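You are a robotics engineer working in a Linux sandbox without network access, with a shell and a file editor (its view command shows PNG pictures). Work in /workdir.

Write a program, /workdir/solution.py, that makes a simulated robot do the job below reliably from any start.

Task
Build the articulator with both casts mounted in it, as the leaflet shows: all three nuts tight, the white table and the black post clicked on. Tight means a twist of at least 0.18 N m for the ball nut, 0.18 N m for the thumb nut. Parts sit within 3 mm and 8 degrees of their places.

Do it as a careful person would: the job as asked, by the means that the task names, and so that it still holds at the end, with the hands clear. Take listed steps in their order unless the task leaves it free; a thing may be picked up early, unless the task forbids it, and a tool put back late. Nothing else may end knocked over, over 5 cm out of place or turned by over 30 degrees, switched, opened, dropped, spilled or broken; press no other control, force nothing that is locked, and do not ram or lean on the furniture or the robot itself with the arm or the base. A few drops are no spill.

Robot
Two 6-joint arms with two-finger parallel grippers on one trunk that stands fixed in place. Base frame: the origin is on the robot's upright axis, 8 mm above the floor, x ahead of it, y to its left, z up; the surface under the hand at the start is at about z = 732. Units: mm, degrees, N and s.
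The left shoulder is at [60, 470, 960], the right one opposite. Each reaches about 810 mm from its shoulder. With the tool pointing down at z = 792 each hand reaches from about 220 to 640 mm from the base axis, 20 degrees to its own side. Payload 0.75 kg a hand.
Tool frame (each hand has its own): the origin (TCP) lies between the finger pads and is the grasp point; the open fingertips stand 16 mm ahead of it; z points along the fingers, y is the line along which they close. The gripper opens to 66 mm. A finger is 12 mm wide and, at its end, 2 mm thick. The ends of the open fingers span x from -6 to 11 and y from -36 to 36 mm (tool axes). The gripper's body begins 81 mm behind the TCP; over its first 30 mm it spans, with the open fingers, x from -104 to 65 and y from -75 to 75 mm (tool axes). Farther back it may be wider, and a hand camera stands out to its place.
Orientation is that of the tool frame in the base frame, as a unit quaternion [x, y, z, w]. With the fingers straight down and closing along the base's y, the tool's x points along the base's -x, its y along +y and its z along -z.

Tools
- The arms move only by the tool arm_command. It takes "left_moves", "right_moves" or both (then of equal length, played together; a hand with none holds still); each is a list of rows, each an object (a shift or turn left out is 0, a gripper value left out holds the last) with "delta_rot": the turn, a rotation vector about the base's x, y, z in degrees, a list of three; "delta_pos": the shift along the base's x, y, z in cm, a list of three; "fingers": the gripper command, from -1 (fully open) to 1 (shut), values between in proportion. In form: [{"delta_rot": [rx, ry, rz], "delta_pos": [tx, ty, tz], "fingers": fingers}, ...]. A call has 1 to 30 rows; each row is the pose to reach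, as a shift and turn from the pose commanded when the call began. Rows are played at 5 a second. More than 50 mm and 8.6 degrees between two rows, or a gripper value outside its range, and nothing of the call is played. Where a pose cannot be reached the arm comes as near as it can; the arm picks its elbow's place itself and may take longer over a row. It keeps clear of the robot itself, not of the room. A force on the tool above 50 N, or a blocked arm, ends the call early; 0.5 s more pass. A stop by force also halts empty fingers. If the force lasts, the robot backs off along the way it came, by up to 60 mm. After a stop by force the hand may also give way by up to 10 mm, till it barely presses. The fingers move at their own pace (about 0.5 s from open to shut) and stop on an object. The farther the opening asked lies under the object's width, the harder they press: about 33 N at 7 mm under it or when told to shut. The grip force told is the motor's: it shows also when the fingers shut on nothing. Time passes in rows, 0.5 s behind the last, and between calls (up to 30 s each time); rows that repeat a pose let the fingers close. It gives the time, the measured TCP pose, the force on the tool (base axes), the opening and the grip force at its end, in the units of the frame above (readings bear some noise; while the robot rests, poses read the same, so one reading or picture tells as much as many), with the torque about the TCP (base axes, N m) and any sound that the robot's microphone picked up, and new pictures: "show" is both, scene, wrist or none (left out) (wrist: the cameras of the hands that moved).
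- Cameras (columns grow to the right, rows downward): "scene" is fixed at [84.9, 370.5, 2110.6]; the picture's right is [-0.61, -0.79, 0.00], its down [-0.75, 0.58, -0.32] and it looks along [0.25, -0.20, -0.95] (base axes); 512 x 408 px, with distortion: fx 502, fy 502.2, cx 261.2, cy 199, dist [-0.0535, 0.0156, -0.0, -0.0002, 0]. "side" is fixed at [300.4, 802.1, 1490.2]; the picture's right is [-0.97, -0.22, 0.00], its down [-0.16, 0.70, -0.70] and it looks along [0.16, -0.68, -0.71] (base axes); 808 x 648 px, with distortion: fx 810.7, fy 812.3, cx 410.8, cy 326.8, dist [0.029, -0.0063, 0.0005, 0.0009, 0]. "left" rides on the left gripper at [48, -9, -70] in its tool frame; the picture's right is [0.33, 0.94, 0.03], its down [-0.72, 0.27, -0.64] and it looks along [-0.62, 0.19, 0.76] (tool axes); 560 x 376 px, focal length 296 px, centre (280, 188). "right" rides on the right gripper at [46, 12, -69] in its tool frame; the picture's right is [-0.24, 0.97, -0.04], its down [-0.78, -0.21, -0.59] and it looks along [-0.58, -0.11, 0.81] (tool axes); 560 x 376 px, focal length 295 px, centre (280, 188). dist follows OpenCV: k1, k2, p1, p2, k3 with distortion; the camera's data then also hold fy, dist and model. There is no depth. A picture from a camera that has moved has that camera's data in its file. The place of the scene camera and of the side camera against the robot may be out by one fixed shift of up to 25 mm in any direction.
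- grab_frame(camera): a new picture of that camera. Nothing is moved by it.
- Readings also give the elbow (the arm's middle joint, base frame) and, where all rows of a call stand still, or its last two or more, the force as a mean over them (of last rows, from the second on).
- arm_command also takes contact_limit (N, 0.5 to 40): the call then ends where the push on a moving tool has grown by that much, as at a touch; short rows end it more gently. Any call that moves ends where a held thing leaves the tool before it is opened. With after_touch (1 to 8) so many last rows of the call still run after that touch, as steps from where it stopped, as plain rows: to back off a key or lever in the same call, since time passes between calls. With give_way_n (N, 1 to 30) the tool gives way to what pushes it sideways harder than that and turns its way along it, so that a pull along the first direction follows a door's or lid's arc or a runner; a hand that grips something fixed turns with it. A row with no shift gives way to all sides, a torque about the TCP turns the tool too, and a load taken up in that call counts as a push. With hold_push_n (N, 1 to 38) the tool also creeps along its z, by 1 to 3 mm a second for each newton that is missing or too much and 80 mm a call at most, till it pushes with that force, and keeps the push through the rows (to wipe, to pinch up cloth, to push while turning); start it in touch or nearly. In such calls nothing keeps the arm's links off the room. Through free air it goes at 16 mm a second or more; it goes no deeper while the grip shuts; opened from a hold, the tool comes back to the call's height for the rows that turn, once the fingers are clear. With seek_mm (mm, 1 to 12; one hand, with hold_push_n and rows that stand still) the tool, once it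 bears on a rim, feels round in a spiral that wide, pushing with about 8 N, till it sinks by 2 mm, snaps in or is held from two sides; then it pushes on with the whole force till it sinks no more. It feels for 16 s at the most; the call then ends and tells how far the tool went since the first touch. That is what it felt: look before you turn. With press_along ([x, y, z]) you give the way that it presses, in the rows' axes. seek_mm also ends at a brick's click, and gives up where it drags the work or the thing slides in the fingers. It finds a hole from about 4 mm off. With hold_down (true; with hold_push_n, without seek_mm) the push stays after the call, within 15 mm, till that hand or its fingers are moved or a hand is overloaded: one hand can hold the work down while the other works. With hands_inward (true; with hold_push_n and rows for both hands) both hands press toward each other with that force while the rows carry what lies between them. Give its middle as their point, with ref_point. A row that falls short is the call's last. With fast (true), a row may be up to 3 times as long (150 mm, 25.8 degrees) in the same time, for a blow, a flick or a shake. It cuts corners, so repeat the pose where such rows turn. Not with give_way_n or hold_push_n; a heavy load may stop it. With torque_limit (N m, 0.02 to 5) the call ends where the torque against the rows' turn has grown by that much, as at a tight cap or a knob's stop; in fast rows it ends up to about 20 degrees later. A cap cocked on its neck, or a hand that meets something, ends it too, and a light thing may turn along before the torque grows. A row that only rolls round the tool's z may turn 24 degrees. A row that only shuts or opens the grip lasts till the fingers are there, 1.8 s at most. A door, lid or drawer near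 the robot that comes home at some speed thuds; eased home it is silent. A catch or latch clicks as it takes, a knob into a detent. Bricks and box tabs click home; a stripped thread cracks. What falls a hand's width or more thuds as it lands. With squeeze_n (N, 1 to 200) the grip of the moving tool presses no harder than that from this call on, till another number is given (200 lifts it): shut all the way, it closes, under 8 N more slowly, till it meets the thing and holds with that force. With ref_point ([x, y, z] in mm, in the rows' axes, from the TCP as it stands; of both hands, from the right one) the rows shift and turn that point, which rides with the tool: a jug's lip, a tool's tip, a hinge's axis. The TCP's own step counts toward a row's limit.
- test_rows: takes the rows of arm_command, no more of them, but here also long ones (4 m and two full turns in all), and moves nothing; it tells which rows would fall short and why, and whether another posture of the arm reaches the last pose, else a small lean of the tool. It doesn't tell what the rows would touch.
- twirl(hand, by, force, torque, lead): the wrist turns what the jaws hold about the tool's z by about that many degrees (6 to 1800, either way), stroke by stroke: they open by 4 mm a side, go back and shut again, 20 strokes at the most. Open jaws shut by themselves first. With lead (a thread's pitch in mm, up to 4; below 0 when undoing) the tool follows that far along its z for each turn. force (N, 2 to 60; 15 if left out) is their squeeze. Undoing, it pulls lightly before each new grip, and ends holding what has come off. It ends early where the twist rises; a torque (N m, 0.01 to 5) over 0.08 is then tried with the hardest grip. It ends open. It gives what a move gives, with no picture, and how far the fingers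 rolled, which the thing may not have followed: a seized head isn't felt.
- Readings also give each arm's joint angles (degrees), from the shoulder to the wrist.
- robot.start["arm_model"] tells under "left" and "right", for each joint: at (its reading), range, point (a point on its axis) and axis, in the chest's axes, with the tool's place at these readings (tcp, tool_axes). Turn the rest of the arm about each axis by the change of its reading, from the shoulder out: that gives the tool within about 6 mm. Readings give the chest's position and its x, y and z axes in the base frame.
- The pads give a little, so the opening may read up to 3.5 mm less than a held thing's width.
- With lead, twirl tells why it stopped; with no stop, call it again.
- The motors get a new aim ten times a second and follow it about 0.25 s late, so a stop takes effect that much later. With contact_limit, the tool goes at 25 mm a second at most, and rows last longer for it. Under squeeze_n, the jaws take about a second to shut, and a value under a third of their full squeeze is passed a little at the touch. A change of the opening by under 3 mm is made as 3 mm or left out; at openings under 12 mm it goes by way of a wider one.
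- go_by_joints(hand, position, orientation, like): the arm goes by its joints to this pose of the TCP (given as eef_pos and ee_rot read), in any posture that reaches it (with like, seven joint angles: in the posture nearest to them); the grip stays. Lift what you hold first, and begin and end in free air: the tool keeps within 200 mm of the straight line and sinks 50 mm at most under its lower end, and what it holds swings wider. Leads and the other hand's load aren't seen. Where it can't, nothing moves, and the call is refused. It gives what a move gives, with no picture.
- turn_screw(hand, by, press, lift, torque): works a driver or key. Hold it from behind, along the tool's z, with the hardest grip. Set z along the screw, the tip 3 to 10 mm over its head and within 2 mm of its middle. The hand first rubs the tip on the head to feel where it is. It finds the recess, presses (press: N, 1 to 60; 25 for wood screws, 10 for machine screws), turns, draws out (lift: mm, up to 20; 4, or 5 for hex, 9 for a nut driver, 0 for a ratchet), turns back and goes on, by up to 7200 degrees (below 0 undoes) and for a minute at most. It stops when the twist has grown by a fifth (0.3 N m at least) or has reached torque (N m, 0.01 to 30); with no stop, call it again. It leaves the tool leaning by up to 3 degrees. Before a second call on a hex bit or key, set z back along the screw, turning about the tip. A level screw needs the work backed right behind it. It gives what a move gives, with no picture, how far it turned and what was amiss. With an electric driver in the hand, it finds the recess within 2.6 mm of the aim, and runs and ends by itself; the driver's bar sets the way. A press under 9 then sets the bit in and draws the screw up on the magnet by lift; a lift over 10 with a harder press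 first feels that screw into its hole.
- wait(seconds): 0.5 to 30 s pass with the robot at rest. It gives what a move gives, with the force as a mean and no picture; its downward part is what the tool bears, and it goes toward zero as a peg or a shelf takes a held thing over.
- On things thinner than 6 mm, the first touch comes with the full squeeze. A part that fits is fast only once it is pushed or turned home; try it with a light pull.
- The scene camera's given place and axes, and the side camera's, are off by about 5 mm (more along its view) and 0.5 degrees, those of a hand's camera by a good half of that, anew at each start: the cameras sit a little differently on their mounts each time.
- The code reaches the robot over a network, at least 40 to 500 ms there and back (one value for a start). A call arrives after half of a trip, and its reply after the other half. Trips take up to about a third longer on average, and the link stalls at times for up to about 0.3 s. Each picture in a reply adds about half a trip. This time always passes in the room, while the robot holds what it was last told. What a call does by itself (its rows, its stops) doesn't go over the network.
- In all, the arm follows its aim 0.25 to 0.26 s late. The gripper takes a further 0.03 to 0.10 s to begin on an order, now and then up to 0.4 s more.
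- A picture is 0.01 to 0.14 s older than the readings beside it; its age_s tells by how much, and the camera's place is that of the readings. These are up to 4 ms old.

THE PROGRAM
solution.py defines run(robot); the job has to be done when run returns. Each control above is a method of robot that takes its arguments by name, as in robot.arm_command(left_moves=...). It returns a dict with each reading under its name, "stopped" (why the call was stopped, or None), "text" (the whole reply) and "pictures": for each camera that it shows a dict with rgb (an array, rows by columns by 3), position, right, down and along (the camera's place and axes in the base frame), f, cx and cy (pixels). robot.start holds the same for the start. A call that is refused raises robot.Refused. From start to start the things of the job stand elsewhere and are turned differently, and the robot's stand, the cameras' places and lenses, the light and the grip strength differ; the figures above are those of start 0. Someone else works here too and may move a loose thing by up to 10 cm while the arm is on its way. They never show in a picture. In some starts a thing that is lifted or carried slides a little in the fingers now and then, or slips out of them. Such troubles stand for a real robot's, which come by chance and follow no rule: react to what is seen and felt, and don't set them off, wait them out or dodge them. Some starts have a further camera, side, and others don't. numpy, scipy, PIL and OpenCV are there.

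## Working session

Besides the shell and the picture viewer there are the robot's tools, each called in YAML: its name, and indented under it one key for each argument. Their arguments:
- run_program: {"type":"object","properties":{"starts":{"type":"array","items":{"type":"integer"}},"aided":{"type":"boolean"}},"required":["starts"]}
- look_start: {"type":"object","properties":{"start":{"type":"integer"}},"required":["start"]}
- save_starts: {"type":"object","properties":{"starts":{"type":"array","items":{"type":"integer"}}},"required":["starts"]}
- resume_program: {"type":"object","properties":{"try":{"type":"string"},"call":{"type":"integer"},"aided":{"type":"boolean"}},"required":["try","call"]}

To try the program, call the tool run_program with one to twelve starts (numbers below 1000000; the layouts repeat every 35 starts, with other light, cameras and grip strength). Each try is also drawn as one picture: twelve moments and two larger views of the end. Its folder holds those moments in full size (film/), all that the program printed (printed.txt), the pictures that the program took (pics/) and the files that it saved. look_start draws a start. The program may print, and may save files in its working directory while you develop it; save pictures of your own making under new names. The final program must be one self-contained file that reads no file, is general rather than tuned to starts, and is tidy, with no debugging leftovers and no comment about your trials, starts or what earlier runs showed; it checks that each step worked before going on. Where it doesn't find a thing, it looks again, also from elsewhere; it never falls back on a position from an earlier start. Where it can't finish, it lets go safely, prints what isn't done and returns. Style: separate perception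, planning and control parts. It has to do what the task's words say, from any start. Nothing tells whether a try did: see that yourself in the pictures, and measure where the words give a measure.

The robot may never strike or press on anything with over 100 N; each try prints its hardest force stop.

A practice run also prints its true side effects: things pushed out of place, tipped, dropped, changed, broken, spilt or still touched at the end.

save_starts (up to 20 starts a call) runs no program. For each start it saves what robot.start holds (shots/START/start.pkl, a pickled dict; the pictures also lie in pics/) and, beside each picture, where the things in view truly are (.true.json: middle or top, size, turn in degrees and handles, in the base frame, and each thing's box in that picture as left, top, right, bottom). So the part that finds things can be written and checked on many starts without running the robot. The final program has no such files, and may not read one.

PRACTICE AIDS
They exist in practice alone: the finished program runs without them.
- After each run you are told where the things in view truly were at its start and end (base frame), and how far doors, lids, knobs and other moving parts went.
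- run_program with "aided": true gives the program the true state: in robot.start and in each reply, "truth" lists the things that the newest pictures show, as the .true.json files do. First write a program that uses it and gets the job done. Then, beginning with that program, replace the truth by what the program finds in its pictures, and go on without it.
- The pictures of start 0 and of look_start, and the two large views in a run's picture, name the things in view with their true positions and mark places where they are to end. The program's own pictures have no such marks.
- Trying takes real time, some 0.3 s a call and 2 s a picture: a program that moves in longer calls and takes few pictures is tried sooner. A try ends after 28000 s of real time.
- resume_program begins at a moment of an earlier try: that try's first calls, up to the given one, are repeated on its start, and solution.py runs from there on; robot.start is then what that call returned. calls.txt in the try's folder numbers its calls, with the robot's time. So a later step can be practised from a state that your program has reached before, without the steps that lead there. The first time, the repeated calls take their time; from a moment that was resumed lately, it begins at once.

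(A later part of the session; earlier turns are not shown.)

```bash
cd /workdir && cat src/6_find.py
```

```text
WORK_AREA = np.array([[170.0, -600.0], [790.0, 570.0]])
RACK_HEIGHT = 15.5  # the wax, the cross bar and the upper arm come on racks


def level_grid(area, step):
    return np.stack(np.meshgrid(*[np.arange(*ends, step) for ends in area.T], [0.0], indexing="ij"), axis=-1)[:, :, 0]


def resting(shape, rotation, spot, scale):
    """The place of a shape that is turned so and rests with its middle over a spot."""
    turned = scale * shape.corners @ rotation.T
    return pose(rotation, spot - (*(scale * rotation @ shape.centre)[:2], turned[:, 2].min() * (rotation[2, 2] < 0.99)))


class Finder:
    """Finds parts whose place is not known: colours propose places, and edges confirm one of them."""

    def __init__(self, world):
        self.world = world

    def open_pixels(self, shot):
        """Where in a shot neither a finger nor a known part shows."""
        world, hand = self.world, self.world.recall(shot)
        back = invert(hand.camera.place())
        mask = cv2.dilate(sum(shot.view.silhouette(*screen[:2]) for screen in hand.finger_screens()), np.ones((9, 9)))
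        for part in world.parts:
            if part.kind is not STAND:
                mask |= shot.view.silhouette(part.shape, back @ world.sized(part.place()))
        return np.float32(cv2.dilate(mask, np.ones((5, 5))) == 0)

    def tint_map(self, shots, tints, points):
        """Whether points (bench axes) show these tints in the shots: from -0.5 to 0.5, and 0 where unseen."""
        votes, weights = 0.0, 0.3
        for shot in shots:
            hand = self.world.recall(shot)
            seen = cv2.transform(np.float32(points), (invert(hand.camera.place()) @ self.world.bench.place())[:3])
            pixels = shot.view.project(seen)
            tint, shown = cv2.split(shot.view.read(cv2.merge([shot.view.tint(tints, hand.bench_colour),
                                                              self.open_pixels(shot)]), pixels))
            shown = shown * shot.view.contains(pixels) * (seen[..., 2] > 20) / (0.5 + (seen[..., 2] / 500) ** 2)
            votes, weights = votes + shown * (tint - 0.5), weights + shown
        return np.float32(votes / weights)

    def learn_bench_colour(self, shots):
        for side, hand in self.world.hands.items():
            points = carry(self.world.bench.place(), level_grid(np.array([[300, -500], [600, 500]]), 10.0))
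            samples = []
            for shot in (shot for shot in shots if shot.side == side):
                pixels = shot.view.project(carry(invert(self.world.recall(shot).camera.place()), points))
                shown = shot.view.contains(pixels) & (shot.view.read(self.open_pixels(shot), pixels) > 0.9)
                samples.append(shot.view.read(shot.view.image, pixels)[shown])
            hand.bench_colour = np.median(colour_of(np.vstack(samples)), axis=0)

    def support(self, points):
        """The height of the stand's plate at the points that lie over it, else 0."""
        stand = self.world.part(STAND)
        if not stand.parent:
            return np.zeros(points.shape[:-1])
        corner = stand.shape.solids[0].corners.max(0)
        return corner[2] * np.all(np.abs(carry(invert(stand.local), points)[..., :2]) < corner[:2], axis=-1)

    def propose(self, kind, shots, area, posture, height):
        """The likeliest places (bench axes) for a part in this posture, in groups that differ by yaw alone."""
        scale, step = self.world.scale, np.clip(kind.patch.radius / 12, 1.5, 4.0)
        rest = self.world.sized(resting(kind.shape, posture, np.zeros(3), scale))
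        solids = [carry(rest, solid.corners) for solid in kind.patch.solids]
        widest = max(solids, key=lambda corners: np.ptp(corners[:, 0]) * np.ptp(corners[:, 1]))
        spots = level_grid(area, step)
        spots[..., 2] = self.support(spots) if height is None else height
        tints = self.tint_map(shots, kind.tints, spots + UP * (widest[:, 2].max() - 0.3 * np.ptp(widest[:, 2])))
        half = int(scale * kind.patch.radius / step) + 5
        yaws = np.arange(0, max(kind.period, 1) if abs(posture[2, 2]) > 0.99 else 360, 10 if kind.shape.radius > 60 else 15)
        scores = []
        for yaw in yaws:
            inside = np.zeros((2 * half + 1,) * 2, np.float32)
            for corners in solids:
                outline = np.int32(8 * ((corners @ rot_z(yaw).T)[:, 1::-1] / step + half))
                cv2.fillConvexPoly(inside, cv2.convexHull(outline), 1, shift=3)
            around = cv2.dilate(inside, cv2.getStructuringElement(cv2.MORPH_ELLIPSE, (7, 7))) - inside
            scores.append(cv2.filter2D(tints, -1, inside / inside.sum() - around / around.sum(), borderType=cv2.BORDER_CONSTANT))
        best, groups = np.max(scores, axis=0), []
        while len(groups) < 4 and best.max() > 0.12:
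            cell = np.unravel_index(best.argmax(), best.shape)
            groups.append([resting(kind.shape, rot_z(yaw) @ posture, spots[cell], scale)
                           for yaw, score in zip(yaws, scores) if score[cell] > best[cell] - 0.1])
            best[(np.linalg.norm(spots - spots[cell], axis=-1) < 0.4 * kind.shape.radius) | (best < 0.5 * best[cell])] = 0
        return groups

    def choose(self, part, places, shots, loose, enough=0.25):
        """Believes the part to be at that one of the places where the shots show it best, if they show it at all."""
        world, belief = self.world, self.world.belief
        before, riders = belief.snapshot(), [rider for rider in world.riders(part) if rider.kind.period]
        best = enough, before
        for place in places:
            level = pose(place[:3, :3].T, world.scale * part.shape.centre * (1, 1, place[2, 2] < 0.99))
            size = 1.5 + part.shape.radius / 40
            belief.restart(part, world.bench, place, spread((size, size, 0.05 + loose[0]), (loose[1], loose[1], 5.0)), level)
            evidence = sum(world.see(shot, part, 0.15 if riders else 0.4, 0.15) + sum(world.see(shot, rider) for rider in riders)
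                           for shot in sorted(shots, key=lambda shot: -self.outlook(shot, part)))
            if evidence > best[0]:
                best = evidence, belief.snapshot()
            belief.restore(before)
        belief.restore(best[1])
        return best[0] * (best[1] is not before)

    def outlook(self, shot, part):
        """The share of a part's corners that lie in a shot, clear of the fingers."""
        hand = self.world.hands[shot.side]
        corners = carry(invert(forward(shot.side, shot.joints + hand.arm.errors[:6]) @ hand.camera.local) @ part.place(),
                        part.shape.corners[::4])
        return np.mean(shot.view.contains(shot.view.project(corners), 10) & ~hidden(corners, hand.finger_screens()))

    def find(self, part, shots, area=WORK_AREA, postures=(np.eye(3),), heights=(None,)):
        part.lose()
        batches = [shots] if self.world.parts else [[shot] for shot in shots]
        places = [place for batch, posture, height in product(batches, postures, heights)
                  for group in self.propose(part.kind, batch, area, posture, height)[:4 if len(batches) == 1 else 1]
                  for place in group]
        return self.choose(part, places, shots, (0, 0) if not any(heights) else (3.0, 3.0) if part.kind is ARM else (2.0, 0.5))

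    def find_frame(self, shots, area):
        """Looks for the frame, also by way of the uppermost part on it that is not round."""
        frame = self.world.part(FRAME)
        frame.lose()
        places = sum(self.propose(FRAME, shots, area, np.eye(3), 0.0), [])
        riders = sorted((rider for rider in self.world.riders(frame) if rider.kind.period), key=lambda rider: rider.local[2, 3])
        for top in riders[-1:]:
            back = invert(pose(rot_z(heading(top.local[:3, 0])), top.local[:3, 3]))
            tops = sum(self.propose(top.kind, shots, area, np.eye(3), top.local[2, 3])[:2], [])
            places += [place @ twin @ back for place in tops for twin in twins(top.kind)]
        return self.choose(frame, places, shots, (0, 0))

    def find_again(self, part, shots, area):
        """Looks for a part that has been moved or has fallen."""
        if part.kind is FRAME:
            return self.find_frame(shots, area)
        heights = (None, RACK_HEIGHT) if part.kind in (WAX, CROSS_BAR, ARM) else (None,)
        postures = [np.eye(3), rot_y(90)] if part.kind is POST else [np.eye(3)]
        return self.find(part, shots, area, postures, heights)

    def find_kit(self, shots):
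        """Looks for all parts that are not found yet, as they lie at the start."""
        world = self.world
        for part in world.kit:
            if part.parent:
                continue
            if part.kind is PIN:
                stand = world.part(STAND)
                if stand.parent:
                    self.choose(part, [stand.local @ shift(*stand.shape.solids[1].centre[:2], 8.4)], shots, (1.0, 1.0), -1.0)
            else:
                self.find(part, shots, postures=[rot_y(90 * (part.kind is POST))],
                          heights=[RACK_HEIGHT if part.kind in (WAX, CROSS_BAR, ARM) else None])


def disc(radius):
    return cv2.getStructuringElement(cv2.MORPH_ELLIPSE, (2 * radius + 1,) * 2)


class BenchMap:
    """Where the bench is bare, and what stands on it or near it besides the parts."""

    STEP = 2.5
    ROBOT = [block(212, 900, 700, 855, -25), *[drum(95, 855, 1010, x, y, 12) for x, y, _ in SHOULDER.values()]]

    def __init__(self, finder, shots):
        self.world = finder.world
        self.spots = level_grid(WORK_AREA, self.STEP)
        bare = np.uint8(finder.tint_map(shots, ("bench", "shade"), self.spots) > 0.02)
        racks = np.uint8(finder.tint_map(shots, ("teal",), self.spots + 10 * UP) > 0.02)
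        paper = finder.tint_map(shots, ("white", "steel", "floor"), self.spots)
        perched = [part for part in self.world.parts if part.kind in (WAX, CROSS_BAR, ARM)]
        standing = self.footprints({part: part.place() for part in self.world.parts if part not in perched})
        covered = self.footprints({part: part.place() for part in perched})
        racks = cv2.morphologyEx(racks & ~cv2.dilate(standing, disc(3)), cv2.MORPH_OPEN, disc(1))
        racks = cv2.morphologyEx(racks | covered, cv2.MORPH_CLOSE, disc(3))
        known = cv2.dilate(standing | racks, disc(4))
        leaflets = self.find_leaflet(bare | known, np.where(known, -0.5, paper))
        self.solids = self.ROBOT + leaflets
        self.bare = cv2.morphologyEx(bare | cv2.dilate(standing, disc(2)), cv2.MORPH_CLOSE, disc(4)) & ~racks
        tall = (1 - cv2.morphologyEx(self.bare | racks, cv2.MORPH_CLOSE, disc(6))) * (self.spots[..., 0] > 520)
        for leaflet in leaflets:
            tall &= ~cv2.dilate(self.draw([leaflet.corners]), disc(4))
        tall = np.minimum(15 * tall + 2 * self.STEP * cv2.distanceTransform(tall, cv2.DIST_L2, 3), 160)
        self.heights = np.maximum(np.float32(RACK_HEIGHT * racks), tall)
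        self.broad_heights = cv2.dilate(self.heights, disc(7))

    def find_leaflet(self, bare, paper):
        """The wedge under the leaflet, which leans back from a long straight edge of paper on the bench."""
        foot = self.spots[2:-2][(paper[4:] > 0.05) & (bare[:-4] > 0)]
        foot = foot[(np.abs(foot[:, 0] - 620) < 140) & (np.abs(foot[:, 1]) < 380)]
        bins = np.arange(300.0, 900.0, 2.0)
        votes = [(counts.max(), yaw, bins[counts.argmax()] + 1) for yaw in np.arange(-30, 30, 0.5)
                 for counts in [np.convolve(np.histogram(foot @ rot_z(yaw)[:, 0], bins)[0], np.ones(3), "same")]]
        count, yaw, distance = max(votes)
        if count < 40:
            return []
        points = self.spots @ rot_z(yaw)
        strip = np.abs(points[..., 0] - distance - 9) < 6
        order = np.argsort(points[strip][:, 1])
        along, total = points[strip][order, 1], np.cumsum(1 - 2.0 * bare[strip][order] * (paper[strip][order] < 0.05))
        middle = np.searchsorted(along, np.median([y for x, y, _ in foot @ rot_z(yaw) if abs(x - distance) < 4]))
        ends = along[total[:middle + 1].argmin()], along[middle + total[middle:].argmax()]
        corners = [(distance + back, y, z) for y in ends for back, z in ((0, 0), (150, 0), (150, 275))]
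        return [Solid(carry(self.world.bench.place() @ pose(rot_z(yaw)), np.array(corners)))]

    def cells(self, points):
        return (points[..., 1::-1] - WORK_AREA[0, ::-1]) / self.STEP

    def read(self, layer, points):
        column, row = np.moveaxis(np.clip(np.rint(self.cells(points)), 0, np.array(layer.shape[::-1]) - 1).astype(int), -1, 0)
        return layer[row, column]

    def draw(self, bodies):
        mask = np.zeros(self.spots.shape[:2], np.uint8)
        for corners in bodies:
            cv2.fillConvexPoly(mask, cv2.convexHull(np.int32(8 * self.cells(corners))), 1, shift=3)
        return mask

    def footprints(self, layout):
        return self.draw(carry(self.world.sized(place), solid.corners)
                         for part, place in layout.items() for solid in part.shape.solids)

    def room(self, layout):
        """For each spot, how far the bare bench reaches around it."""
        free = cv2.copyMakeBorder((self.bare & ~self.footprints(layout))[1:-1, 1:-1], 1, 1, 1, 1, cv2.BORDER_CONSTANT)
        return self.STEP * cv2.distanceTransform(free, cv2.DIST_L2, 5)
```

```bash
cd /workdir && cat src/7_plan.py
```

```text
# ======================================================================================
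# Planning
# ======================================================================================

@dataclass
class Step:
    """A line of the leaflet: a part goes to its seat, which it meets `entry` mm before it is down."""

    kind: Kind
    seat: tuple  # in the frame's axes
    entry: float
    fastening: str = ""
    guide: Kind = FRAME  # the part that it has to be lined up with


STEPS = (Step(COLUMN, (-53.4, 54.4, 15.3), 85.0), Step(COLUMN, (53.4, 54.4, 15.3), 85.0),
         Step(CROSS_BAR, (0.0, 54.4, 80.3), 19.0),
         Step(BALL_NUT, (-53.4, 54.4, 90.8), 8.0, "screw"), Step(BALL_NUT, (53.4, 54.4, 90.8), 8.0, "screw"),
         Step(BLACK_PLATE, (0.0, 0.0, 14.5), 6.0), Step(TABLE, (0.0, -54.6, 14.5), 7.0, "click"),
         Step(YELLOW_CAST, (0.0, 0.0, 24.5), 6.0), Step(WAX, (0.0, 0.0, 56.8), 5.0), Step(BLUE_CAST, (0.0, 0.0, 63.8), 5.0),
         Step(RED_PLATE, (0.0, 0.0, 99.4), 7.0, guide=BLUE_CAST), Step(ARM, (0.0, 0.0, 109.2), 20.0, guide=RED_PLATE),
         Step(THUMB_NUT, (0.0, 0.0, 119.0), 9.0, "screw", ARM), Step(POST, (0.0, 54.4, 122.0), 9.0, "click", ARM),
         Step(PIN, (0.0, -54.4, 28.3), 94.5, guide=ARM))


@dataclass
class Hold:
    """How an upright part is taken."""

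    lines: list  # along which the fingers can close, the best first: the width, x, y and the tool's yaw
    tips: float  # how far up its sides the fingertips are
    top: float  # where the sides end
    tilts: tuple = (0,)
    squeeze: float = 200.0
    lift: float = 30.0  # straight up, to get it clear
    pace: float = 1.0  # a heavy part is carried slowly


def all_round(width):
    return [(width, 0, 0, yaw) for yaw in range(0, 180, 15)]


def arch_lines(width):
    return [(width, 0, 0.5, 0), (width + 11.5, 11.5, 0.5, -32), (width + 11.5, -11.5, 0.5, 32)]


SLANTS = (0, -5, 5, -10, 10, -14, 14, -18, 18, -24, 24, -30, 30, -36, 36)
HOLDS = {FRAME: Hold([(59.8, 0, 0, yaw) for yaw in (90, 70, 110)] + [(41.8, 0, -33, 90)], 3.0, 13.3, pace=0.27),
         COLUMN: Hold(all_round(19.4), 45.0, 65.0),
         CROSS_BAR: Hold([(21.4, x, 0, 0) for x in (0, -19, 19, -30, 30)], 1.5, 9.6, SLANTS),
         BALL_NUT: Hold(all_round(25.0), 2.0, 9.3),
         BLACK_PLATE: Hold(all_round(52.0), 2.0, 9.6),
         TABLE: Hold(all_round(29.0), 3.0, 12.5),
         YELLOW_CAST: Hold(arch_lines(47.8), 12.0, 22.3, SLANTS[:9]),
         WAX: Hold(arch_lines(46.0), 1.0, 8.6, SLANTS[:7], squeeze=12.0),
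         BLUE_CAST: Hold(arch_lines(47.4), 19.0, 36.0, SLANTS[:9]),
         RED_PLATE: Hold(all_round(52.0), 2.0, 9.2),
         ARM: Hold([(27.0, 0, y, 90) for y in (22, 5, -12)] + [(25.4, x, 54.4, 0) for x in (-27, 27)], 1.5, 9.6, SLANTS[:9],
                   pace=0.6),
         THUMB_NUT: Hold(all_round(25.0), 5.0, 14.4),
         POST: Hold(all_round(13.2), 14.0, 26.6),
         PIN: Hold(all_round(14.0), 98.0, 109.0, lift=55.0)}
LEANS = (0, -8, 8, -15, 15, -22, 22, -30, 30, 38, 45, 49)
NUT_PAD = np.array([2.2, 0.0, 17.0])  # the point of the fingertips that lies on the axis of a nut

JOINT_RANGE = np.array([[-110, -45, 27, -125, 18, -168], [110, 68, 168, 125, 123, 168]])
JOINT_EASE = np.array([[-90, -30, 45, -70, 35, -150], [90, 60, 150, 70, 110, 150]])
OTHER = {"left": "right", "right": "left"}
RELAY_COST = 12.0  # of putting a part down on the way and taking it anew
HEAVING_REACH = 525.0  # with its hand farther out than this, a shoulder may be too weak to raise the frame
SOLE = np.array([spot for spot in level_grid(np.array(FRAME.shape.bounds)[:, :2], 6.0).reshape(-1, 3) + 5 * UP
                 if any(solid.distance(spot[None]) < 2 for solid in FRAME.shape.solids)])


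def strain(joints):
    """A cost that grows toward the joints' stops, the stretched elbow and the straight wrist."""
    beyond = np.maximum(*[(joints - ease) / (limit - ease) for ease, limit in zip(JOINT_EASE, JOINT_RANGE)]).clip(0)
    return np.where(beyond < 1, 3 * beyond ** 2, np.inf).sum(axis=-1)


@cache
def gripper_balls(opening):
    """Balls that fill the fingers, the gripper's body, its two cameras and the wrist: x, y, z and radius."""
    balls = [(0, y, -103, 27) for y in range(-57, 58, 19)] + [(0, 0, z, 45) for z in (-135, -165, -200)]
    balls += [(47, y, -78, 20) for y in (-10, 10)] + [(35, 0, -102, 27), (-45, 0, -114, 27), (-82, 0, -108, 32)]
    for z in (16, 14, 11, 7, 2, -4, -11, -19, -28, -37, -46, -57, -68, -78):
        back, front, inner, outer = (np.interp(-z, (-17, 16, 45, 80), edge) for edge in
                                     ((-1.8, -12, -21, -26), (8.2, 14, 25, 14), (0.1, 3.2, 6, 8), (1.7, 16, 31, 25)))
        radius = min((outer - inner) / 2, 6.0)
        balls += [(x, side * (opening / 2 + y), z, radius) for x in np.linspace(back + radius, front - radius, 4)
                  for y in {inner + radius, outer - radius} for side in (-1, 1)]
    return np.array(balls, float)


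def upright(place):
    return place[2, 2] > 0.8


@dataclass
class Grasp:
    tool: np.ndarray  # in the part's axes
    width: float
    cost: float

    @property
    def opening(self):
        return min(round(self.width) + 15, FULL_OPENING)


@cache
def upright_grasps(kind, scale):
    """The ways to take an upright part, leaning about the line that the fingers close along or tilting across it."""
    hold, result = HOLDS[kind], []
    for (width, *spot, yaw), flip, lean, tilt in product(hold.lines, (0, 180), LEANS, hold.tilts):
        rotation, slant = pointing_down(yaw + flip, lean) @ rot_x(tilt), abs(np.sin(np.radians(tilt)))
        tips = hold.tips + 5 * abs(rotation[2, 0]) + np.clip(hold.top - 3 - hold.tips - slant * width / 2, 0, 20 * slant)
        depth = max(0.0, min(6.0, (hold.top - tips) / 2))
        tip = scale * np.array([*spot, tips]) - depth * rotation[:, 2] * (1, 1, 0) / rotation[2, 2]
        grasp = Grasp(pose(rotation, tip - rotation @ FINGERTIP), scale * width,
                      (lean / 26) ** 2 + (tilt / 8) ** 2 + np.abs(np.subtract((width, *spot), hold.lines[0][:3])) @ (0.6, 0.05, 0.05))
        body = gripper_balls(grasp.opening)
        body = body[body[:, 2] < -30]
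        if min((solid.distance(carry(grasp.tool, body[:, :3])) - body[:, 3]).min() for solid in kind.shape.solids) > 3:
            result.append(grasp)
    return result


@dataclass
class Leg:
    """One hand takes a part and puts it at a place, turned there to one of its twins."""

    cost: float = np.inf
    side: str = None
    grasp: Grasp = None
    place: np.ndarray = None
    twin: np.ndarray = None


class Obstacles:
    """What a hand has to keep clear of, with the parts at given places."""

    def __init__(self, bench, layout, solids=()):
        self.bench, self.solids, self.known = bench, [*bench.solids, *solids], {}
        self.bodies = [(part.shape, invert(bench.world.sized(place))) for part, place in layout.items()]

    def gaps(self, points, radii, far):
        """How far balls stay from each of the obstacles that are near them."""
        heights = np.where(radii > 8, self.bench.read(self.bench.broad_heights, points), self.bench.read(self.bench.heights, points))
        gaps = [(points[:, 2] - radii - heights - self.bench.world.bench_height).min()]
        gaps += [(solid.distance(points) - radii).min() for solid in self.solids]
        for shape, back in self.bodies:
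            local = carry(back, points)
            near = np.all((local > shape.bounds[0] - far - radii[:, None]) & (local < shape.bounds[1] + far + radii[:, None]), axis=1)
            if near.any():
                gaps.append(min((solid.distance(local[near]) - radii[near]).min() for solid in shape.solids))
        return np.array(gaps)

    def crowding(self, tool, opening):
        """A cost that grows as a hand nears something at a pose or on its way back out of it."""
        key = np.rint(tool * (100, 100, 100, 1)).astype(int).tobytes(), opening
            balls = gripper_balls(opening)
            points, large = carry(tool, balls[:, :3]), balls[:, 3] > 8
            way_out = [points[large] - back * tool[:3, 2] for back in (28, 55)]
            gaps = self.gaps(np.vstack([points + 3 * UP, *way_out]), np.append(balls[:, 3], [balls[large, 3]] * 2), 12)
            self.known[key] = np.inf if gaps.min() < -9 else np.sum((5 - gaps).clip(0) ** 2 / 3 + (12 - gaps).clip(0) / 16)


class Planner:
    """Chooses grasps, relays, the place to build at and the ways through the air."""

    def __init__(self, world, bench):
        self.world, self.bench = world, bench
        self.whim = 0.0  # how much chance has a say in the choice of a grasp, so that a failed one is not repeated

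    def layout(self, without=None):
        return {part: part.place() for part in self.world.parts if part is not without}

    # ---- Grasps ----

    def grasps(self, kind, place):
        """The ways to take a part that lies at a place."""
        if not upright(place):
            return self.odd_grasps(kind, place)
        return upright_grasps(kind, round(self.world.scale, 2))

    def odd_grasps(self, kind, place):
        """The ways to take a part that lies on its side or on its head: across its main body."""
        body = max(kind.shape.solids, key=lambda solid: solid.hull.volume)
        corners = self.world.scale * body.corners @ place[:3, :3].T
        above = self.world.scale * (body.centre - kind.shape.corners) @ place[2, :3]
        along = heading(place[:3, 2] if abs(place[2, 2]) < 0.8 else place[:3, 0])
        result = []
        for turn in range(0, 360, 15 if abs(place[2, 2]) > 0.8 and not kind.period else 90):
            width = np.ptp(corners @ rot_z(along + turn)[:, 1])
            for lean, tilt in product(LEANS, SLANTS[:11] if width < FULL_OPENING - 6 else ()):
                rotation = place[:3, :3].T @ pointing_down(along + turn, lean) @ rot_x(tilt)
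                depth = np.clip((above.max() - 1.5 - 5 * abs(np.sin(np.radians(lean)))) / np.cos(np.radians(lean)), 2.5, 5.0)
                tool = pose(rotation, self.world.scale * body.centre - rotation @ (FINGERTIP - depth * UP))
                result.append(Grasp(tool, width, (lean / 45) ** 2 + (tilt / 7) ** 2))
        return result

    def leg(self, part, start, place, obstacles, sides=SHOULDER, step=None):
        """The best way to take a part from one place to another in one go."""
        grasps = self.grasps(part.kind, start)
        if step and (step.fastening == "screw" or step.kind is POST):
            grasps = [grasp for grasp in grasps if grasp.tool[2, 2] < -0.999]
        tools, turns = np.array([grasp.tool for grasp in grasps]).reshape(-1, 4, 4), twins(part.kind)
        own = np.array([grasp.cost for grasp in grasps]) * (5 if part.kind is PIN else 2 if step else 1)
        own += self.whim * self.world.random.uniform(size=len(own)) ** 0.3
        picks, puts, best = start @ tools, (place @ turns)[:, None] @ tools, Leg()
        for side in sides:
            hand = self.world.hands[side]
            costs = own + strain(hand.joints_for(picks)) + np.where(puts[..., 2, 2] < -0.64, 0, np.inf)
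            if part.kind is FRAME:
                hands = (self.drag(side, start) @ picks @ shift(z=-110))[:, :2, 3]
                costs += ((np.linalg.norm(hands - SHOULDER[side][:2], axis=1) - HEAVING_REACH).clip(0) / 9) ** 2
            some = np.nonzero(costs < np.inf)
            costs[some] += np.maximum(*[strain(hand.joints_for(shift(z=rise) @ puts[some]))
                                        for rise in (0, step.entry + 10 if step else 10)])
            for turn, index in zip(*np.unravel_index(np.argsort(costs, axis=None), costs.shape)):
                cost, grasp = costs[turn, index], grasps[index]
                if cost >= best.cost - 1.5:
                    break
                cost += obstacles.crowding(picks[index], grasp.opening)
                if cost < best.cost:
                    cost += obstacles.crowding(puts[turn, index], round(grasp.width) + 6)
                if cost < best.cost:
                    best = Leg(cost, side, grasp, place, turns[turn])
        return best

    def drag(self, side, start):
        """The slide over bare bench that brings the frame from a place to where a hand can lift it."""
        room, inward = self.bench.room(self.layout(self.world.part(FRAME))), (SHOULDER[side] - start[:3, 3]) * (1, 1, 0)
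        slides = np.array([[length * rot_z(yaw) @ unit(inward) for length in range(0, 130, 5)] for yaw in range(-60, 61, 10)])
        margins = self.bench.read(room, slides[:, :, None] + carry(self.world.sized(start), SOLE)).min(axis=2)
        free = np.minimum.accumulate(margins, axis=1) >= np.clip(margins[0, 0], 4, 10)
        return shift(*min([np.zeros(3), *slides[free]],
                          key=lambda slide: max(np.linalg.norm(inward - slide), HEAVING_REACH - 10) + 0.2 * np.linalg.norm(slide)))

    def relay_spots(self, part, layout):
        """Bare spots of the bench that lie well for both hands or for one."""
        spots, room = self.bench.spots, self.bench.room(layout) - np.hypot(*part.shape.corners[:, :2].T).max()
        reaches = [np.abs(np.linalg.norm(spots[..., :2] - shoulder[:2], axis=-1) - 470) for shoulder in SHOULDER.values()]
        costs, result = np.where(room > 10, 1.5 * (65 - room).clip(0), np.inf), []
        for reach in [np.maximum(*reaches)] * 4 + [reach + 0.2 * np.maximum(*reaches) for reach in reaches] * 2:
            cell = np.unravel_index(np.argmin(costs + reach), costs.shape)
            if costs[cell] < np.inf:
                result.append(spots[cell] + self.world.bench_height * UP)
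                costs[np.linalg.norm(spots - spots[cell], axis=-1) < 55] = np.inf
        return result

    def way(self, part, start, seat, obstacles, sides, step, spots, relays=2):
        """The first leg of the best way to a seat with so many relays at most, and that way's whole cost."""
        first = self.leg(part, start, seat, obstacles, sides, step) if upright(start) or part.kind is PIN else Leg()
        least, stops = first.cost, []
        if relays and start[2, 2] > -0.8 and part.kind is not PIN:
            stops += [rot_z(yaw) for yaw in range(0, part.kind.period or 1, 30)]
        if relays > 1 and not upright(start):
            stops += [rot_z(yaw) @ rot_x(-90) for yaw in range(0, 360, 45)]
        for rotation, spot in product(stops, spots):
            if least < RELAY_COST * (1 if upright(rotation) else 2) + 4:
                break
            leg = self.leg(part, start, resting(part.shape, rotation, spot, self.world.scale), obstacles)
            if leg.cost + RELAY_COST < least:
                rest = self.way(part, leg.place, seat, obstacles, sides, step, [spot], 0 if upright(rotation) else 1)[1]
                if leg.cost + RELAY_COST + rest < least:
                    first, least = leg, leg.cost + RELAY_COST + rest
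        return first, least

    def next_leg(self, part, seat, sides=SHOULDER, step=None):
        layout = self.layout(part)
        return self.way(part, part.place(), seat, Obstacles(self.bench, layout), sides, step, self.relay_spots(part, layout))

    def fits(self, side, place):
        """Whether a hand can put what it holds at a place."""
        part, hand = self.world.load(side), self.world.hands[side]
        tool = place @ invert(part.local)
        reached = np.abs(hand.joints_near(tool) - hand.joints_for(tool)).max() < 0.1
        return reached and Obstacles(self.bench, self.layout(part)).crowding(tool, round(hand.opening) + 3) < 35

    def way_out(self, part):
        """How far a part in a hand has to go straight up to be clear of whatever it may be stuck on or in."""
        over_frame = invert(self.world.part(FRAME).place()) @ part.place()
        return max([20.0] + [step.seat[2] + step.entry + 12 - over_frame[2, 3] for step in STEPS
                             if step.kind is part.kind and np.linalg.norm(over_frame[:2, 3] - step.seat[:2]) < 12])

    def put_away(self, side):
        """A place on the bare bench where a hand can stand what it holds, or else lay it."""
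        part, hand = self.world.load(side), self.world.hands[side]
        layout, rotation = self.layout(part), part.place()[:3, :3]
        lying = Rotation.align_vectors([rotation[:, 2] * (1, 1, 0) + 1e-6], [rotation[:, 2]])[0].as_matrix() @ rotation
        obstacles, best = Obstacles(self.bench, layout), (np.inf, None)
        postures = ((np.inf if part.kind is PIN else 0, np.eye(3)), (100, lying), (200, rotation))
        for (drawback, posture), spot, yaw in product(postures, self.relay_spots(part, layout), range(0, 360, 30)):
            place = resting(part.shape, rot_z(yaw) @ posture, spot, self.world.scale)
            tool = place @ invert(part.local)
            cost = strain(hand.joints_for(tool)) + drawback
            if cost < best[0] and tool[2, 2] < -0.55:
                best = min(best, (cost + obstacles.crowding(tool, round(hand.opening) + 9), place), key=lambda way: way[0])
        return best[1]

    # ---- Pressing ----

    def poke(self, sides, point, obstacles, lean_cost):
        """The cost, hand and tool pose with which shut fingertips press best on a point."""
        yaws, leans = np.array(list(product(range(0, 360, 15), (0, -8, 8, -16, 16, -24, 24, -32, 32)))).T
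        tools = np.array([pose(rotation, point + 5 * abs(rotation[2, 0]) * UP - rotation @ FINGERTIP)
                          for rotation in map(pointing_down, yaws, leans)])
        best = np.inf, None, None
        for side in sides:
            costs = lean_cost * (leans / 16) ** 2 + strain(self.world.hands[side].joints_for(tools))
            for index in np.argsort(costs):
                if costs[index] >= best[0] - 1.0:
                    break
                cost = costs[index] + obstacles.crowding(tools[index], 0)
                best = min(best, (cost, side, tools[index]), key=lambda way: way[0])
        return best

    def sweep(self, side, seat):
        """The room that a hand and its forearm take up while they turn a nut."""
        x, y, z = seat[:3, 3]
        joints = chain(side, inverse(side, pose(pointing_down(0), (x, y, z + 25))))[1]
        forearm = Solid(*[ring(60, joint[2] + rise, *joint[:2], 8) for joint in joints[2:4] for rise in (-55, 55)])
        return [forearm, drum(95, z + 65, z + 170, x, y, 12), drum(122, z + 100, z + 190, x, y, 12)]

    def brace(self, side, frame, seat, layout):
        """How the other hand holds the frame down while this one turns a nut."""
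        point = carry(self.world.sized(frame), np.array([0.0, -36.0, 13.3]))
        return self.poke([OTHER[side]], point, Obstacles(self.bench, layout, self.sweep(side, seat)), 0.3)

    def screwing_sides(self, step, frame, layout):
        """The hands that can turn a step's nut, each with its cost."""
        seat, costs = self.seat(step, frame), {}
        for side, hand in self.world.hands.items():
            outward = pointing_down(heading(seat[:3, 3] - SHOULDER[side]))
            cost = 4 * strain(hand.joints_for(pose(outward, seat[:3, 3] + 45 * UP)))
            if cost < np.inf and step.kind is BALL_NUT:
                cost += self.brace(side, frame, seat, layout)[0]
            if cost < 20:
                costs[side] = cost
        return {side: cost for side, cost in costs.items() if cost < min(costs.values()) + 5}

    # ---- The place to build at ----

    def seat(self, step, frame):
        return frame @ shift(*self.world.scale * np.array(step.seat))

    def building_cost(self, frame, steps, limit, rough):
        """What the steps would cost with the frame at a place, counted only up to a limit.

        A rough count takes every relay to be easy."""
        base = self.world.part(FRAME)
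        layout = {part: frame @ part.local if part.parent is base else part.place() for part in self.world.parts}
        layout[base], total = frame, 0.0
        loose = [part for part in layout if part.parent is self.world.bench]
        for step in steps:
            seat = self.seat(step, frame)
            sides = self.screwing_sides(step, frame, layout) if step.fastening == "screw" else dict.fromkeys(SHOULDER, 0)
            part = next(part for part in loose if part.kind is step.kind)
            start, obstacles = layout.pop(part), Obstacles(self.bench, layout)
            cost = self.leg(part, start, seat, obstacles, sides, step).cost if upright(start) else np.inf
            if cost > RELAY_COST + 4 and rough:
                cost = min(cost, RELAY_COST + 4 + self.leg(part, shift(z=60) @ seat, seat, obstacles, sides, step).cost)
            elif cost > RELAY_COST + 4:
                cost = min(200, self.way(part, start, seat, obstacles, sides, step, self.relay_spots(part, layout))[1])
            total += cost + min(sides.values(), default=np.inf)
            if total >= limit:
                return np.inf
            loose.remove(part)
            layout[part] = seat
        return total

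    def site(self, steps):
        """Where the frame should stand for the steps that are left, or None if it stands well."""
        frame = self.world.part(FRAME)
        layout = self.layout(frame)
        room, spots = self.bench.room(layout), self.bench.spots[::4, ::4].reshape(-1, 3) + self.world.bench_height * UP
        spots = spots[(spots[:, 0] < 560) & (np.abs(spots[:, 1]) < 330) & (self.bench.read(room, spots) > 35)]
        nuts = np.array([step.seat for step in STEPS if step.fastening == "screw"])
        options = []
        for yaw in range(0, 360, 15):
            margin = self.bench.read(room, spots[:, None] + self.world.scale * SOLE @ rot_z(yaw).T).min(axis=1)
            reaches = np.array([np.linalg.norm((spots[:, None] + nuts @ rot_z(yaw).T - shoulder)[..., :2], axis=-1)
                                for shoulder in SHOULDER.values()])
            costs = 3 * (reaches.min(axis=0).max(axis=1) - 525).clip(0) + reaches[..., -1].max(axis=0).clip(545)
            costs += np.where(margin > 8, 1.5 * (35 - margin).clip(0), np.inf)
            for _ in range(3):
                options.append((costs.min(), pose(rot_z(yaw), spots[costs.argmin()])))
                costs[np.linalg.norm(spots - spots[costs.argmin()], axis=1) < 50] = np.inf
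        obstacles = Obstacles(self.bench, layout)
        ranked = [(self.building_cost(frame.place(), steps, np.inf, True), 0.0, None)]
        for guess, place in sorted(options, key=lambda option: option[0]):
            limit = min(option[0] for option in ranked) + 25
            if guess == np.inf or len(ranked) > 24 and limit < np.inf:
                break
            moving = RELAY_COST + min(self.leg(frame, frame.place(), place, obstacles).cost,
                                      2 * RELAY_COST + self.leg(frame, place, place, obstacles).cost)
            ranked.append((moving + (self.building_cost(place, steps, limit - moving, True) if moving < limit else 0), moving, place))
        best, least = None, np.inf
        for rough, moving, place in sorted(ranked, key=lambda option: option[0])[:8]:
            if rough < least - 12:
                cost = moving + self.building_cost(frame.place() if place is None else place, steps, least - moving, False)
                if cost < least:
                    best, least = place, cost
        return best

    # ---- Ways through the air ----

    def flight(self, side, start, goal, solids=()):
        """The postures that take a hand up, across above all that is in the way, and down."""
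        hand, load, balls = self.world.hands[side], self.world.load(side), gripper_balls(FULL_OPENING)
        if load:
            corners = carry(self.world.sized(load.local), load.shape.points[::max(1, len(load.shape.points) // 80)])
            balls = np.vstack([balls, np.column_stack([corners, np.full(len(corners), 4.0)])])
        obstacles = Obstacles(self.bench, self.layout(load), solids)

        def lifted(tool, share, cruise, reach):
            rise = max(0.0, self.world.bench_height + cruise - (carry(tool, balls[:, :3])[:, 2] - balls[:, 3]).min())
            reach += np.clip(np.linalg.norm(hand.span(tool)) - reach, 0, 602 - reach) * (1 - share ** 2)
            return hand.joints_near(shift(z=share * rise) @ tool, reach)

        best = -np.inf, None
        for cruise, reach in ((85, 590), (125, 585), (160, 575), (195, 565), (230, 540), (270, 520)):
            up, down = ([lifted(tool, share, cruise, reach) for share in (0.3, 0.65, 1.0)] for tool in (start, goal))
            count = int(np.abs((down[-1] - up[-1]) / (4.5, 6, 8, 8, 8, 8)).max()) + 2
            across = [lifted(hand.tool_at(joints), 1.0, cruise, reach) for joints in np.linspace(up[-1], down[-1], count)]
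            gap = min(obstacles.gaps(carry(hand.tool_at(joints), balls[:, :3]), balls[:, 3], 25).min() for joints in across)
            if gap > best[0]:
                best = gap, [*up, *across[1:-1], *down[::-1], hand.joints_near(goal)]
            if gap > 22:
                break
        path = best[1]
        return [joints for joints, after in zip(path, path[1:]) if np.abs(after - joints).max() > 0.3] + path[-1:]

    def viewpoints(self, target, distances):
        """Three hands and tool poses whose cameras see the bench around a point from different sides."""
        obstacles, options, chosen = Obstacles(self.bench, self.layout()), [], []
        free = [side for side in SHOULDER if not self.world.load(side)]
        for side, yaw, lean, distance in product(free, range(0, 360, 30), (-30, -15, 0, 15), distances):
            hand, rotation = self.world.hands[side], pointing_down(yaw, lean)
            eye = hand.camera.local[:3, 3]
            sight = rotation @ unit(FINGERTIP + (20, 0, 0) - eye)
            tool = pose(rotation, target - distance * sight - rotation @ eye)
            cost = strain(hand.joints_for(tool)) + ((lean + 12) / 25) ** 2 + distance / 60
            if cost < np.inf and obstacles.crowding(shift(z=-25) @ tool, FULL_OPENING) < 1:
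                options.append((cost, side, tool))
        while options and len(chosen) < 3:
            _, side, tool = min(options, key=lambda option: option[0])
            chosen.append((side, tool))
            options = [(cost + 2 * (other != side) + 6 * max(0, view[:3, 0] @ tool[:3, 0]), other, view)
                       for cost, other, view in options]
        return sorted(chosen, key=lambda choice: choice[0])
```

```bash
cd /workdir && cat src/8_control.py
```

```text
# ======================================================================================
# Control
# ======================================================================================

class Trouble(Exception):
    """A step did not come off as it should."""


STROKE = 165.0  # the tool rolls from minus this to this while it turns a nut
THREAD_PITCH = 1.0


class Arm:
    """Drives one arm. Its joints are soft and stick, so each aim leads its joint by a learnt angle."""

    LINK_WEIGHTS = (7.8, 7.4, 8.3)  # N: upper arm, forearm, hand
    SAG = np.array([0.0, 0.145, 0.105, 0.65, 0.35, 0.0])  # degrees for each N m of the arm's own weight
    SOFTNESS = np.array([0.29, 0.29, 0.19, 1.3, 0.62, 1.44])  # degrees for each N m of a load
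    STICTION = np.array([0.15, 0.6, 0.18, 0.14, 0.18, 0.19])  # degrees
    LIFT = np.array([0.0, -0.2, 0.0, 0.0, 0.0, 0.0])  # degrees: the shoulder rubs harder on its way up
    NEGLIGIBLE = np.array([0.012, 0.03, 0.02, 0.04, 0.04, 0.12])  # degrees
    ASTRAY = spread(10.0, 2.5)  # a tool that ends farther off than this shows that a row fell short

    def __init__(self, robot, hand):
        self.robot, self.hand, self.side, self.partner = robot, hand, hand.side, None
        self.joints = joint_reading(robot.start, self.side)
        self.ways = np.zeros(6)
        self.burden, self.pace, self.clicked = 0.0, 1.0, False
        self.learnt = {way: np.zeros(6) for way in (-1, 1)}
        self.aim = self.joints + self.lead(self.joints, self.ways)
        self.take_reply(robot.start)

    @property
    def tool(self):
        self.hand.take_posture(self.joints, self.ways, self.opening)
        return self.hand.tool.place()

    @property
    def twist(self):
        """The torque against tightening, in N m."""
        return self.reply[f"{self.side}_torque"][2]

    def take_reply(self, reply):
        joints = joint_reading(reply, self.side)
        self.ways = np.where(np.abs(joints - self.joints) > 0.2, np.sign(joints - self.joints), self.ways)
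        self.reply, self.joints, self.opening = reply, joints, reply[f"{self.side}_gripper_width"]
        self.hand.take_posture(self.joints, self.ways, self.opening)

    def weight_torques(self, joints):
        tool, points, axes = chain(self.side, joints)
        centres = (points[1] + points[2]) / 2, (points[2] + points[3]) / 2, carry(tool, np.array([-5.0, 0, -105.0]))
        torques = np.zeros(6)
        for weight, centre, count in zip(self.LINK_WEIGHTS, centres, (2, 3, 6)):
            torques[:count] -= weight * np.cross(axes, centre - points)[:count, 2] / 1000
        return torques

    def learnt_lead(self, ways):
        return ((1 + ways) * self.learnt[1] + (1 - ways) * self.learnt[-1]) / 2

    def lead(self, joints, ways):
        """How far the aim has to lie from the joints to turn them these ways, or to leave them at rest."""
        weight = self.weight_torques(joints)
        return (ways * (self.STICTION + 0.06 * np.abs(weight)) - self.SAG * weight + self.LIFT + self.learnt_lead(ways)
                - self.burden * self.give(joints, FINGERTIP))

    def give(self, joints, point):
        """How far the joints yield to each newton that bears down on a point which rides with the tool."""
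        tool, points, axes = chain(self.side, joints)
        return -self.SOFTNESS * np.cross(axes, carry(tool, point) - points)[:, 2] / 1000

    def thrust(self, joints, force, point):
        """The lead with which the joints push such a point straight down."""
        return self.lead(joints, np.array([0, 1, 1, 0, 0, 0]) * min(1.0, force / 5)) + force * self.give(joints, point)

    def slack_aim(self):
        """The aim with which the arm stays where it is and presses on nothing. A stop leaves it so."""
        return self.joints - self.SAG * self.weight_torques(self.joints)

    def rows_between(self, first, last, speed):
        step = to_twist(invert(forward(self.side, first)) @ forward(self.side, last))
        turn = max(np.degrees(np.linalg.norm(step[3:])), abs(last[5] - first[5]))
        count = int(max(np.linalg.norm(step[:3]) / 49, turn / 8.5) / speed) + 1
        if count == 1:
            return [last]
        aims = np.linspace(first, last, count + 1 + count // 8)
        return [row for pair in zip(aims, aims[1:]) for row in self.rows_between(*pair, speed)]

    def play(self, aims, opening=None, **options):
        """Sends the aims, with as many rows between them as the robot's limits ask for."""
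        speed = 2.5 if options.get("fast") else self.pace
        rows = [row for pair in zip([self.aim, *aims], aims) for row in self.rows_between(*pair, speed)]
        grip = {} if opening is None else {"fingers": float(np.clip(1 - 2 * opening / FULL_OPENING, -1, 1))}
        show = options.pop("show", "none")
        while rows:
            batch, rows = rows[:30], rows[30:]
            origin = forward(self.side, self.aim)
            moves = [dict(delta_pos=((tool[:3, 3] - origin[:3, 3]) / 10).tolist(),
                          delta_rot=np.degrees(to_twist(pose(tool[:3, :3] @ origin[:3, :3].T))[3:]).tolist(), **grip)
                     for tool in (forward(self.side, aim) for aim in batch)]
            try:
                reply = self.robot.arm_command(**{f"{self.side}_moves": moves}, show="none" if rows else show, **options)
            except self.robot.Refused as refusal:
                raise Trouble(f"a move was refused: {refusal}") from refusal
            self.clicked |= any(sound in reply["text"].partition("heard")[2] for sound in ("snap", "click"))
            for arm in (self, self.partner):
                arm.take_reply(reply)
                if reply["stopped"]:
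                    arm.aim = arm.slack_aim()
            if reply["stopped"]:
                return False
            self.aim = batch[-1]
        return True

    def follow(self, path, free=True, rest=2, **options):
        """Takes the joints along a path. In free air, it learns the lead from where they end."""
        start, aims = self.joints, []
        for before, joints in zip([start, *path], path):
            ways = np.sign(joints - before) * (np.abs(joints - before) > self.NEGLIGIBLE)
            aims.append(joints + self.lead(joints, ways))
        if not self.play(aims + aims[-1:] * rest, **options):
            raise Trouble(f"the {self.side} arm was stopped: {self.reply['stopped']}")
        if free and rest:
            self.learn(path[-1] - self.joints, ways)

    def learn(self, lag, ways):
        """Adapts the leads to how far the joints lag, or else finds out anew where the robot has its aim."""
        surplus = lag + self.learnt_lead(ways)
        astray = to_twist(invert(forward(self.side, self.joints)) @ forward(self.side, self.joints + surplus))
        if np.linalg.norm(astray / self.ASTRAY) > 1:
            self.aim = self.aim - surplus
            self.learnt = {way: np.zeros(6) for way in (-1, 1)}
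        else:
            for way, learnt in self.learnt.items():
                learnt += np.where(ways == way, 0.25, 0.08 * np.abs(ways)) * lag

    def joints_for(self, tool):
        joints = self.hand.joints_near(tool)
        if np.linalg.norm(self.hand.tool_at(joints)[:3, 3] - tool[:3, 3]) > 40:
            raise Trouble(f"the {self.side} arm cannot reach that far")
        return joints

    def line(self, goal, step):
        start = self.tool
        twist = to_twist(invert(start) @ goal)
        count = int(max(np.linalg.norm(twist[:3]) / step, np.degrees(np.linalg.norm(twist[3:])) / 7.5)) + 1
        return [self.joints_for(start @ from_twist(twist * k / count)) for k in range(1, count + 1)]

    def move(self, goal, step=20.0, **options):
        """Takes the tool along a straight line."""
        self.follow(self.line(goal, step), **options)

    def miss(self, goal, point):
        """How far a point that rides with the tool is from where it should be."""
        return carry(self.tool, point) - carry(goal, point)

    def settle(self, goal, point, tolerance, tries=6):
        """Brings a point that rides with the tool right over its place."""
        for _ in range(tries):
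            miss = self.miss(goal, point)
            if np.linalg.norm(miss[:2]) < tolerance and abs(miss[2]) < 0.5 + 2 * tolerance:
                break
            self.move(goal)

    def shot(self):
        """A picture from where the arm rests."""
        if self.side not in (self.reply.get("pictures") or {}):
            self.play([self.aim], show="wrist")
        return Shot(self.side, View(self.reply["pictures"][self.side]), self.joints, self.ways, self.opening)

    def grip(self, opening, **options):
        self.play([self.aim] * 2, opening, **options)

    def relax(self):
        """Stops pressing, but does not turn back."""
        self.burden, self.pace, self.clicked = 0.0, 1.0, False
        self.play([np.append((self.joints + self.lead(self.joints, np.zeros(6)))[:5], self.aim[5])] * 2)

    def lift(self, height, pace):
        """Lifts a load that is to be carried at a share of the full pace, and learns its weight from the arm's sag."""
        goal, self.pace = shift(z=height) @ self.tool, pace
        self.move(goal, 8, free=False, show="wrist")
        each = (forward(self.side, self.joints + self.give(self.joints, FINGERTIP)) - forward(self.side, self.joints))[2, 3]
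        self.burden = np.clip((self.miss(goal, FINGERTIP)[2] + 1.0) / each, 0, 2 / pace)

    def wiggle(self, point):
        """Rubs a point that rides with the tool round in a small spiral, pushing lightly, so that a hole finds its peg."""
        about, tool = pose(None, carry(self.tool, point)), self.tool
        path = [about @ pose(rot_z(1.5 * np.sin(phase / 35)), rot_z(phase) @ (0.8 + phase / 450, 0, -5)) @ invert(about) @ tool
                for phase in range(0, 1080, 40)]
        self.follow([self.joints_for(tool) for tool in path], free=False, rest=0)

    def press(self, force, point=FINGERTIP):
        return self.play([self.joints + self.thrust(self.joints, force, point)] * 3)

    def spin(self, start, angles, force, point, **options):
        """Turns the tool from a posture about the line through the wrist and a point, and pushes that point down."""
        tool, points, _ = chain(self.side, start)
        wrist, axis = pose(None, points[3]), unit(carry(tool, point) - points[3])
        path = [inverse(self.side, wrist @ from_twist([0, 0, 0, *np.radians(angle) * axis]) @ invert(wrist) @ tool)
                for angle in angles]
        return self.play([joints + self.thrust(joints, force, point) for joints in path], **options)

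    def upright_at(self, point, roll):
        """The tool pose that has the nut pad at a point, with the last joint at an angle."""
        yaw = heading(point - SHOULDER[self.side]) - roll - self.hand.arm.misreading[5]
        rotation = pointing_down(yaw, np.degrees(NUT_PAD[0] / (WRIST_TO_TOOL + NUT_PAD[2])))
        return pose(rotation, point - rotation @ NUT_PAD)
```

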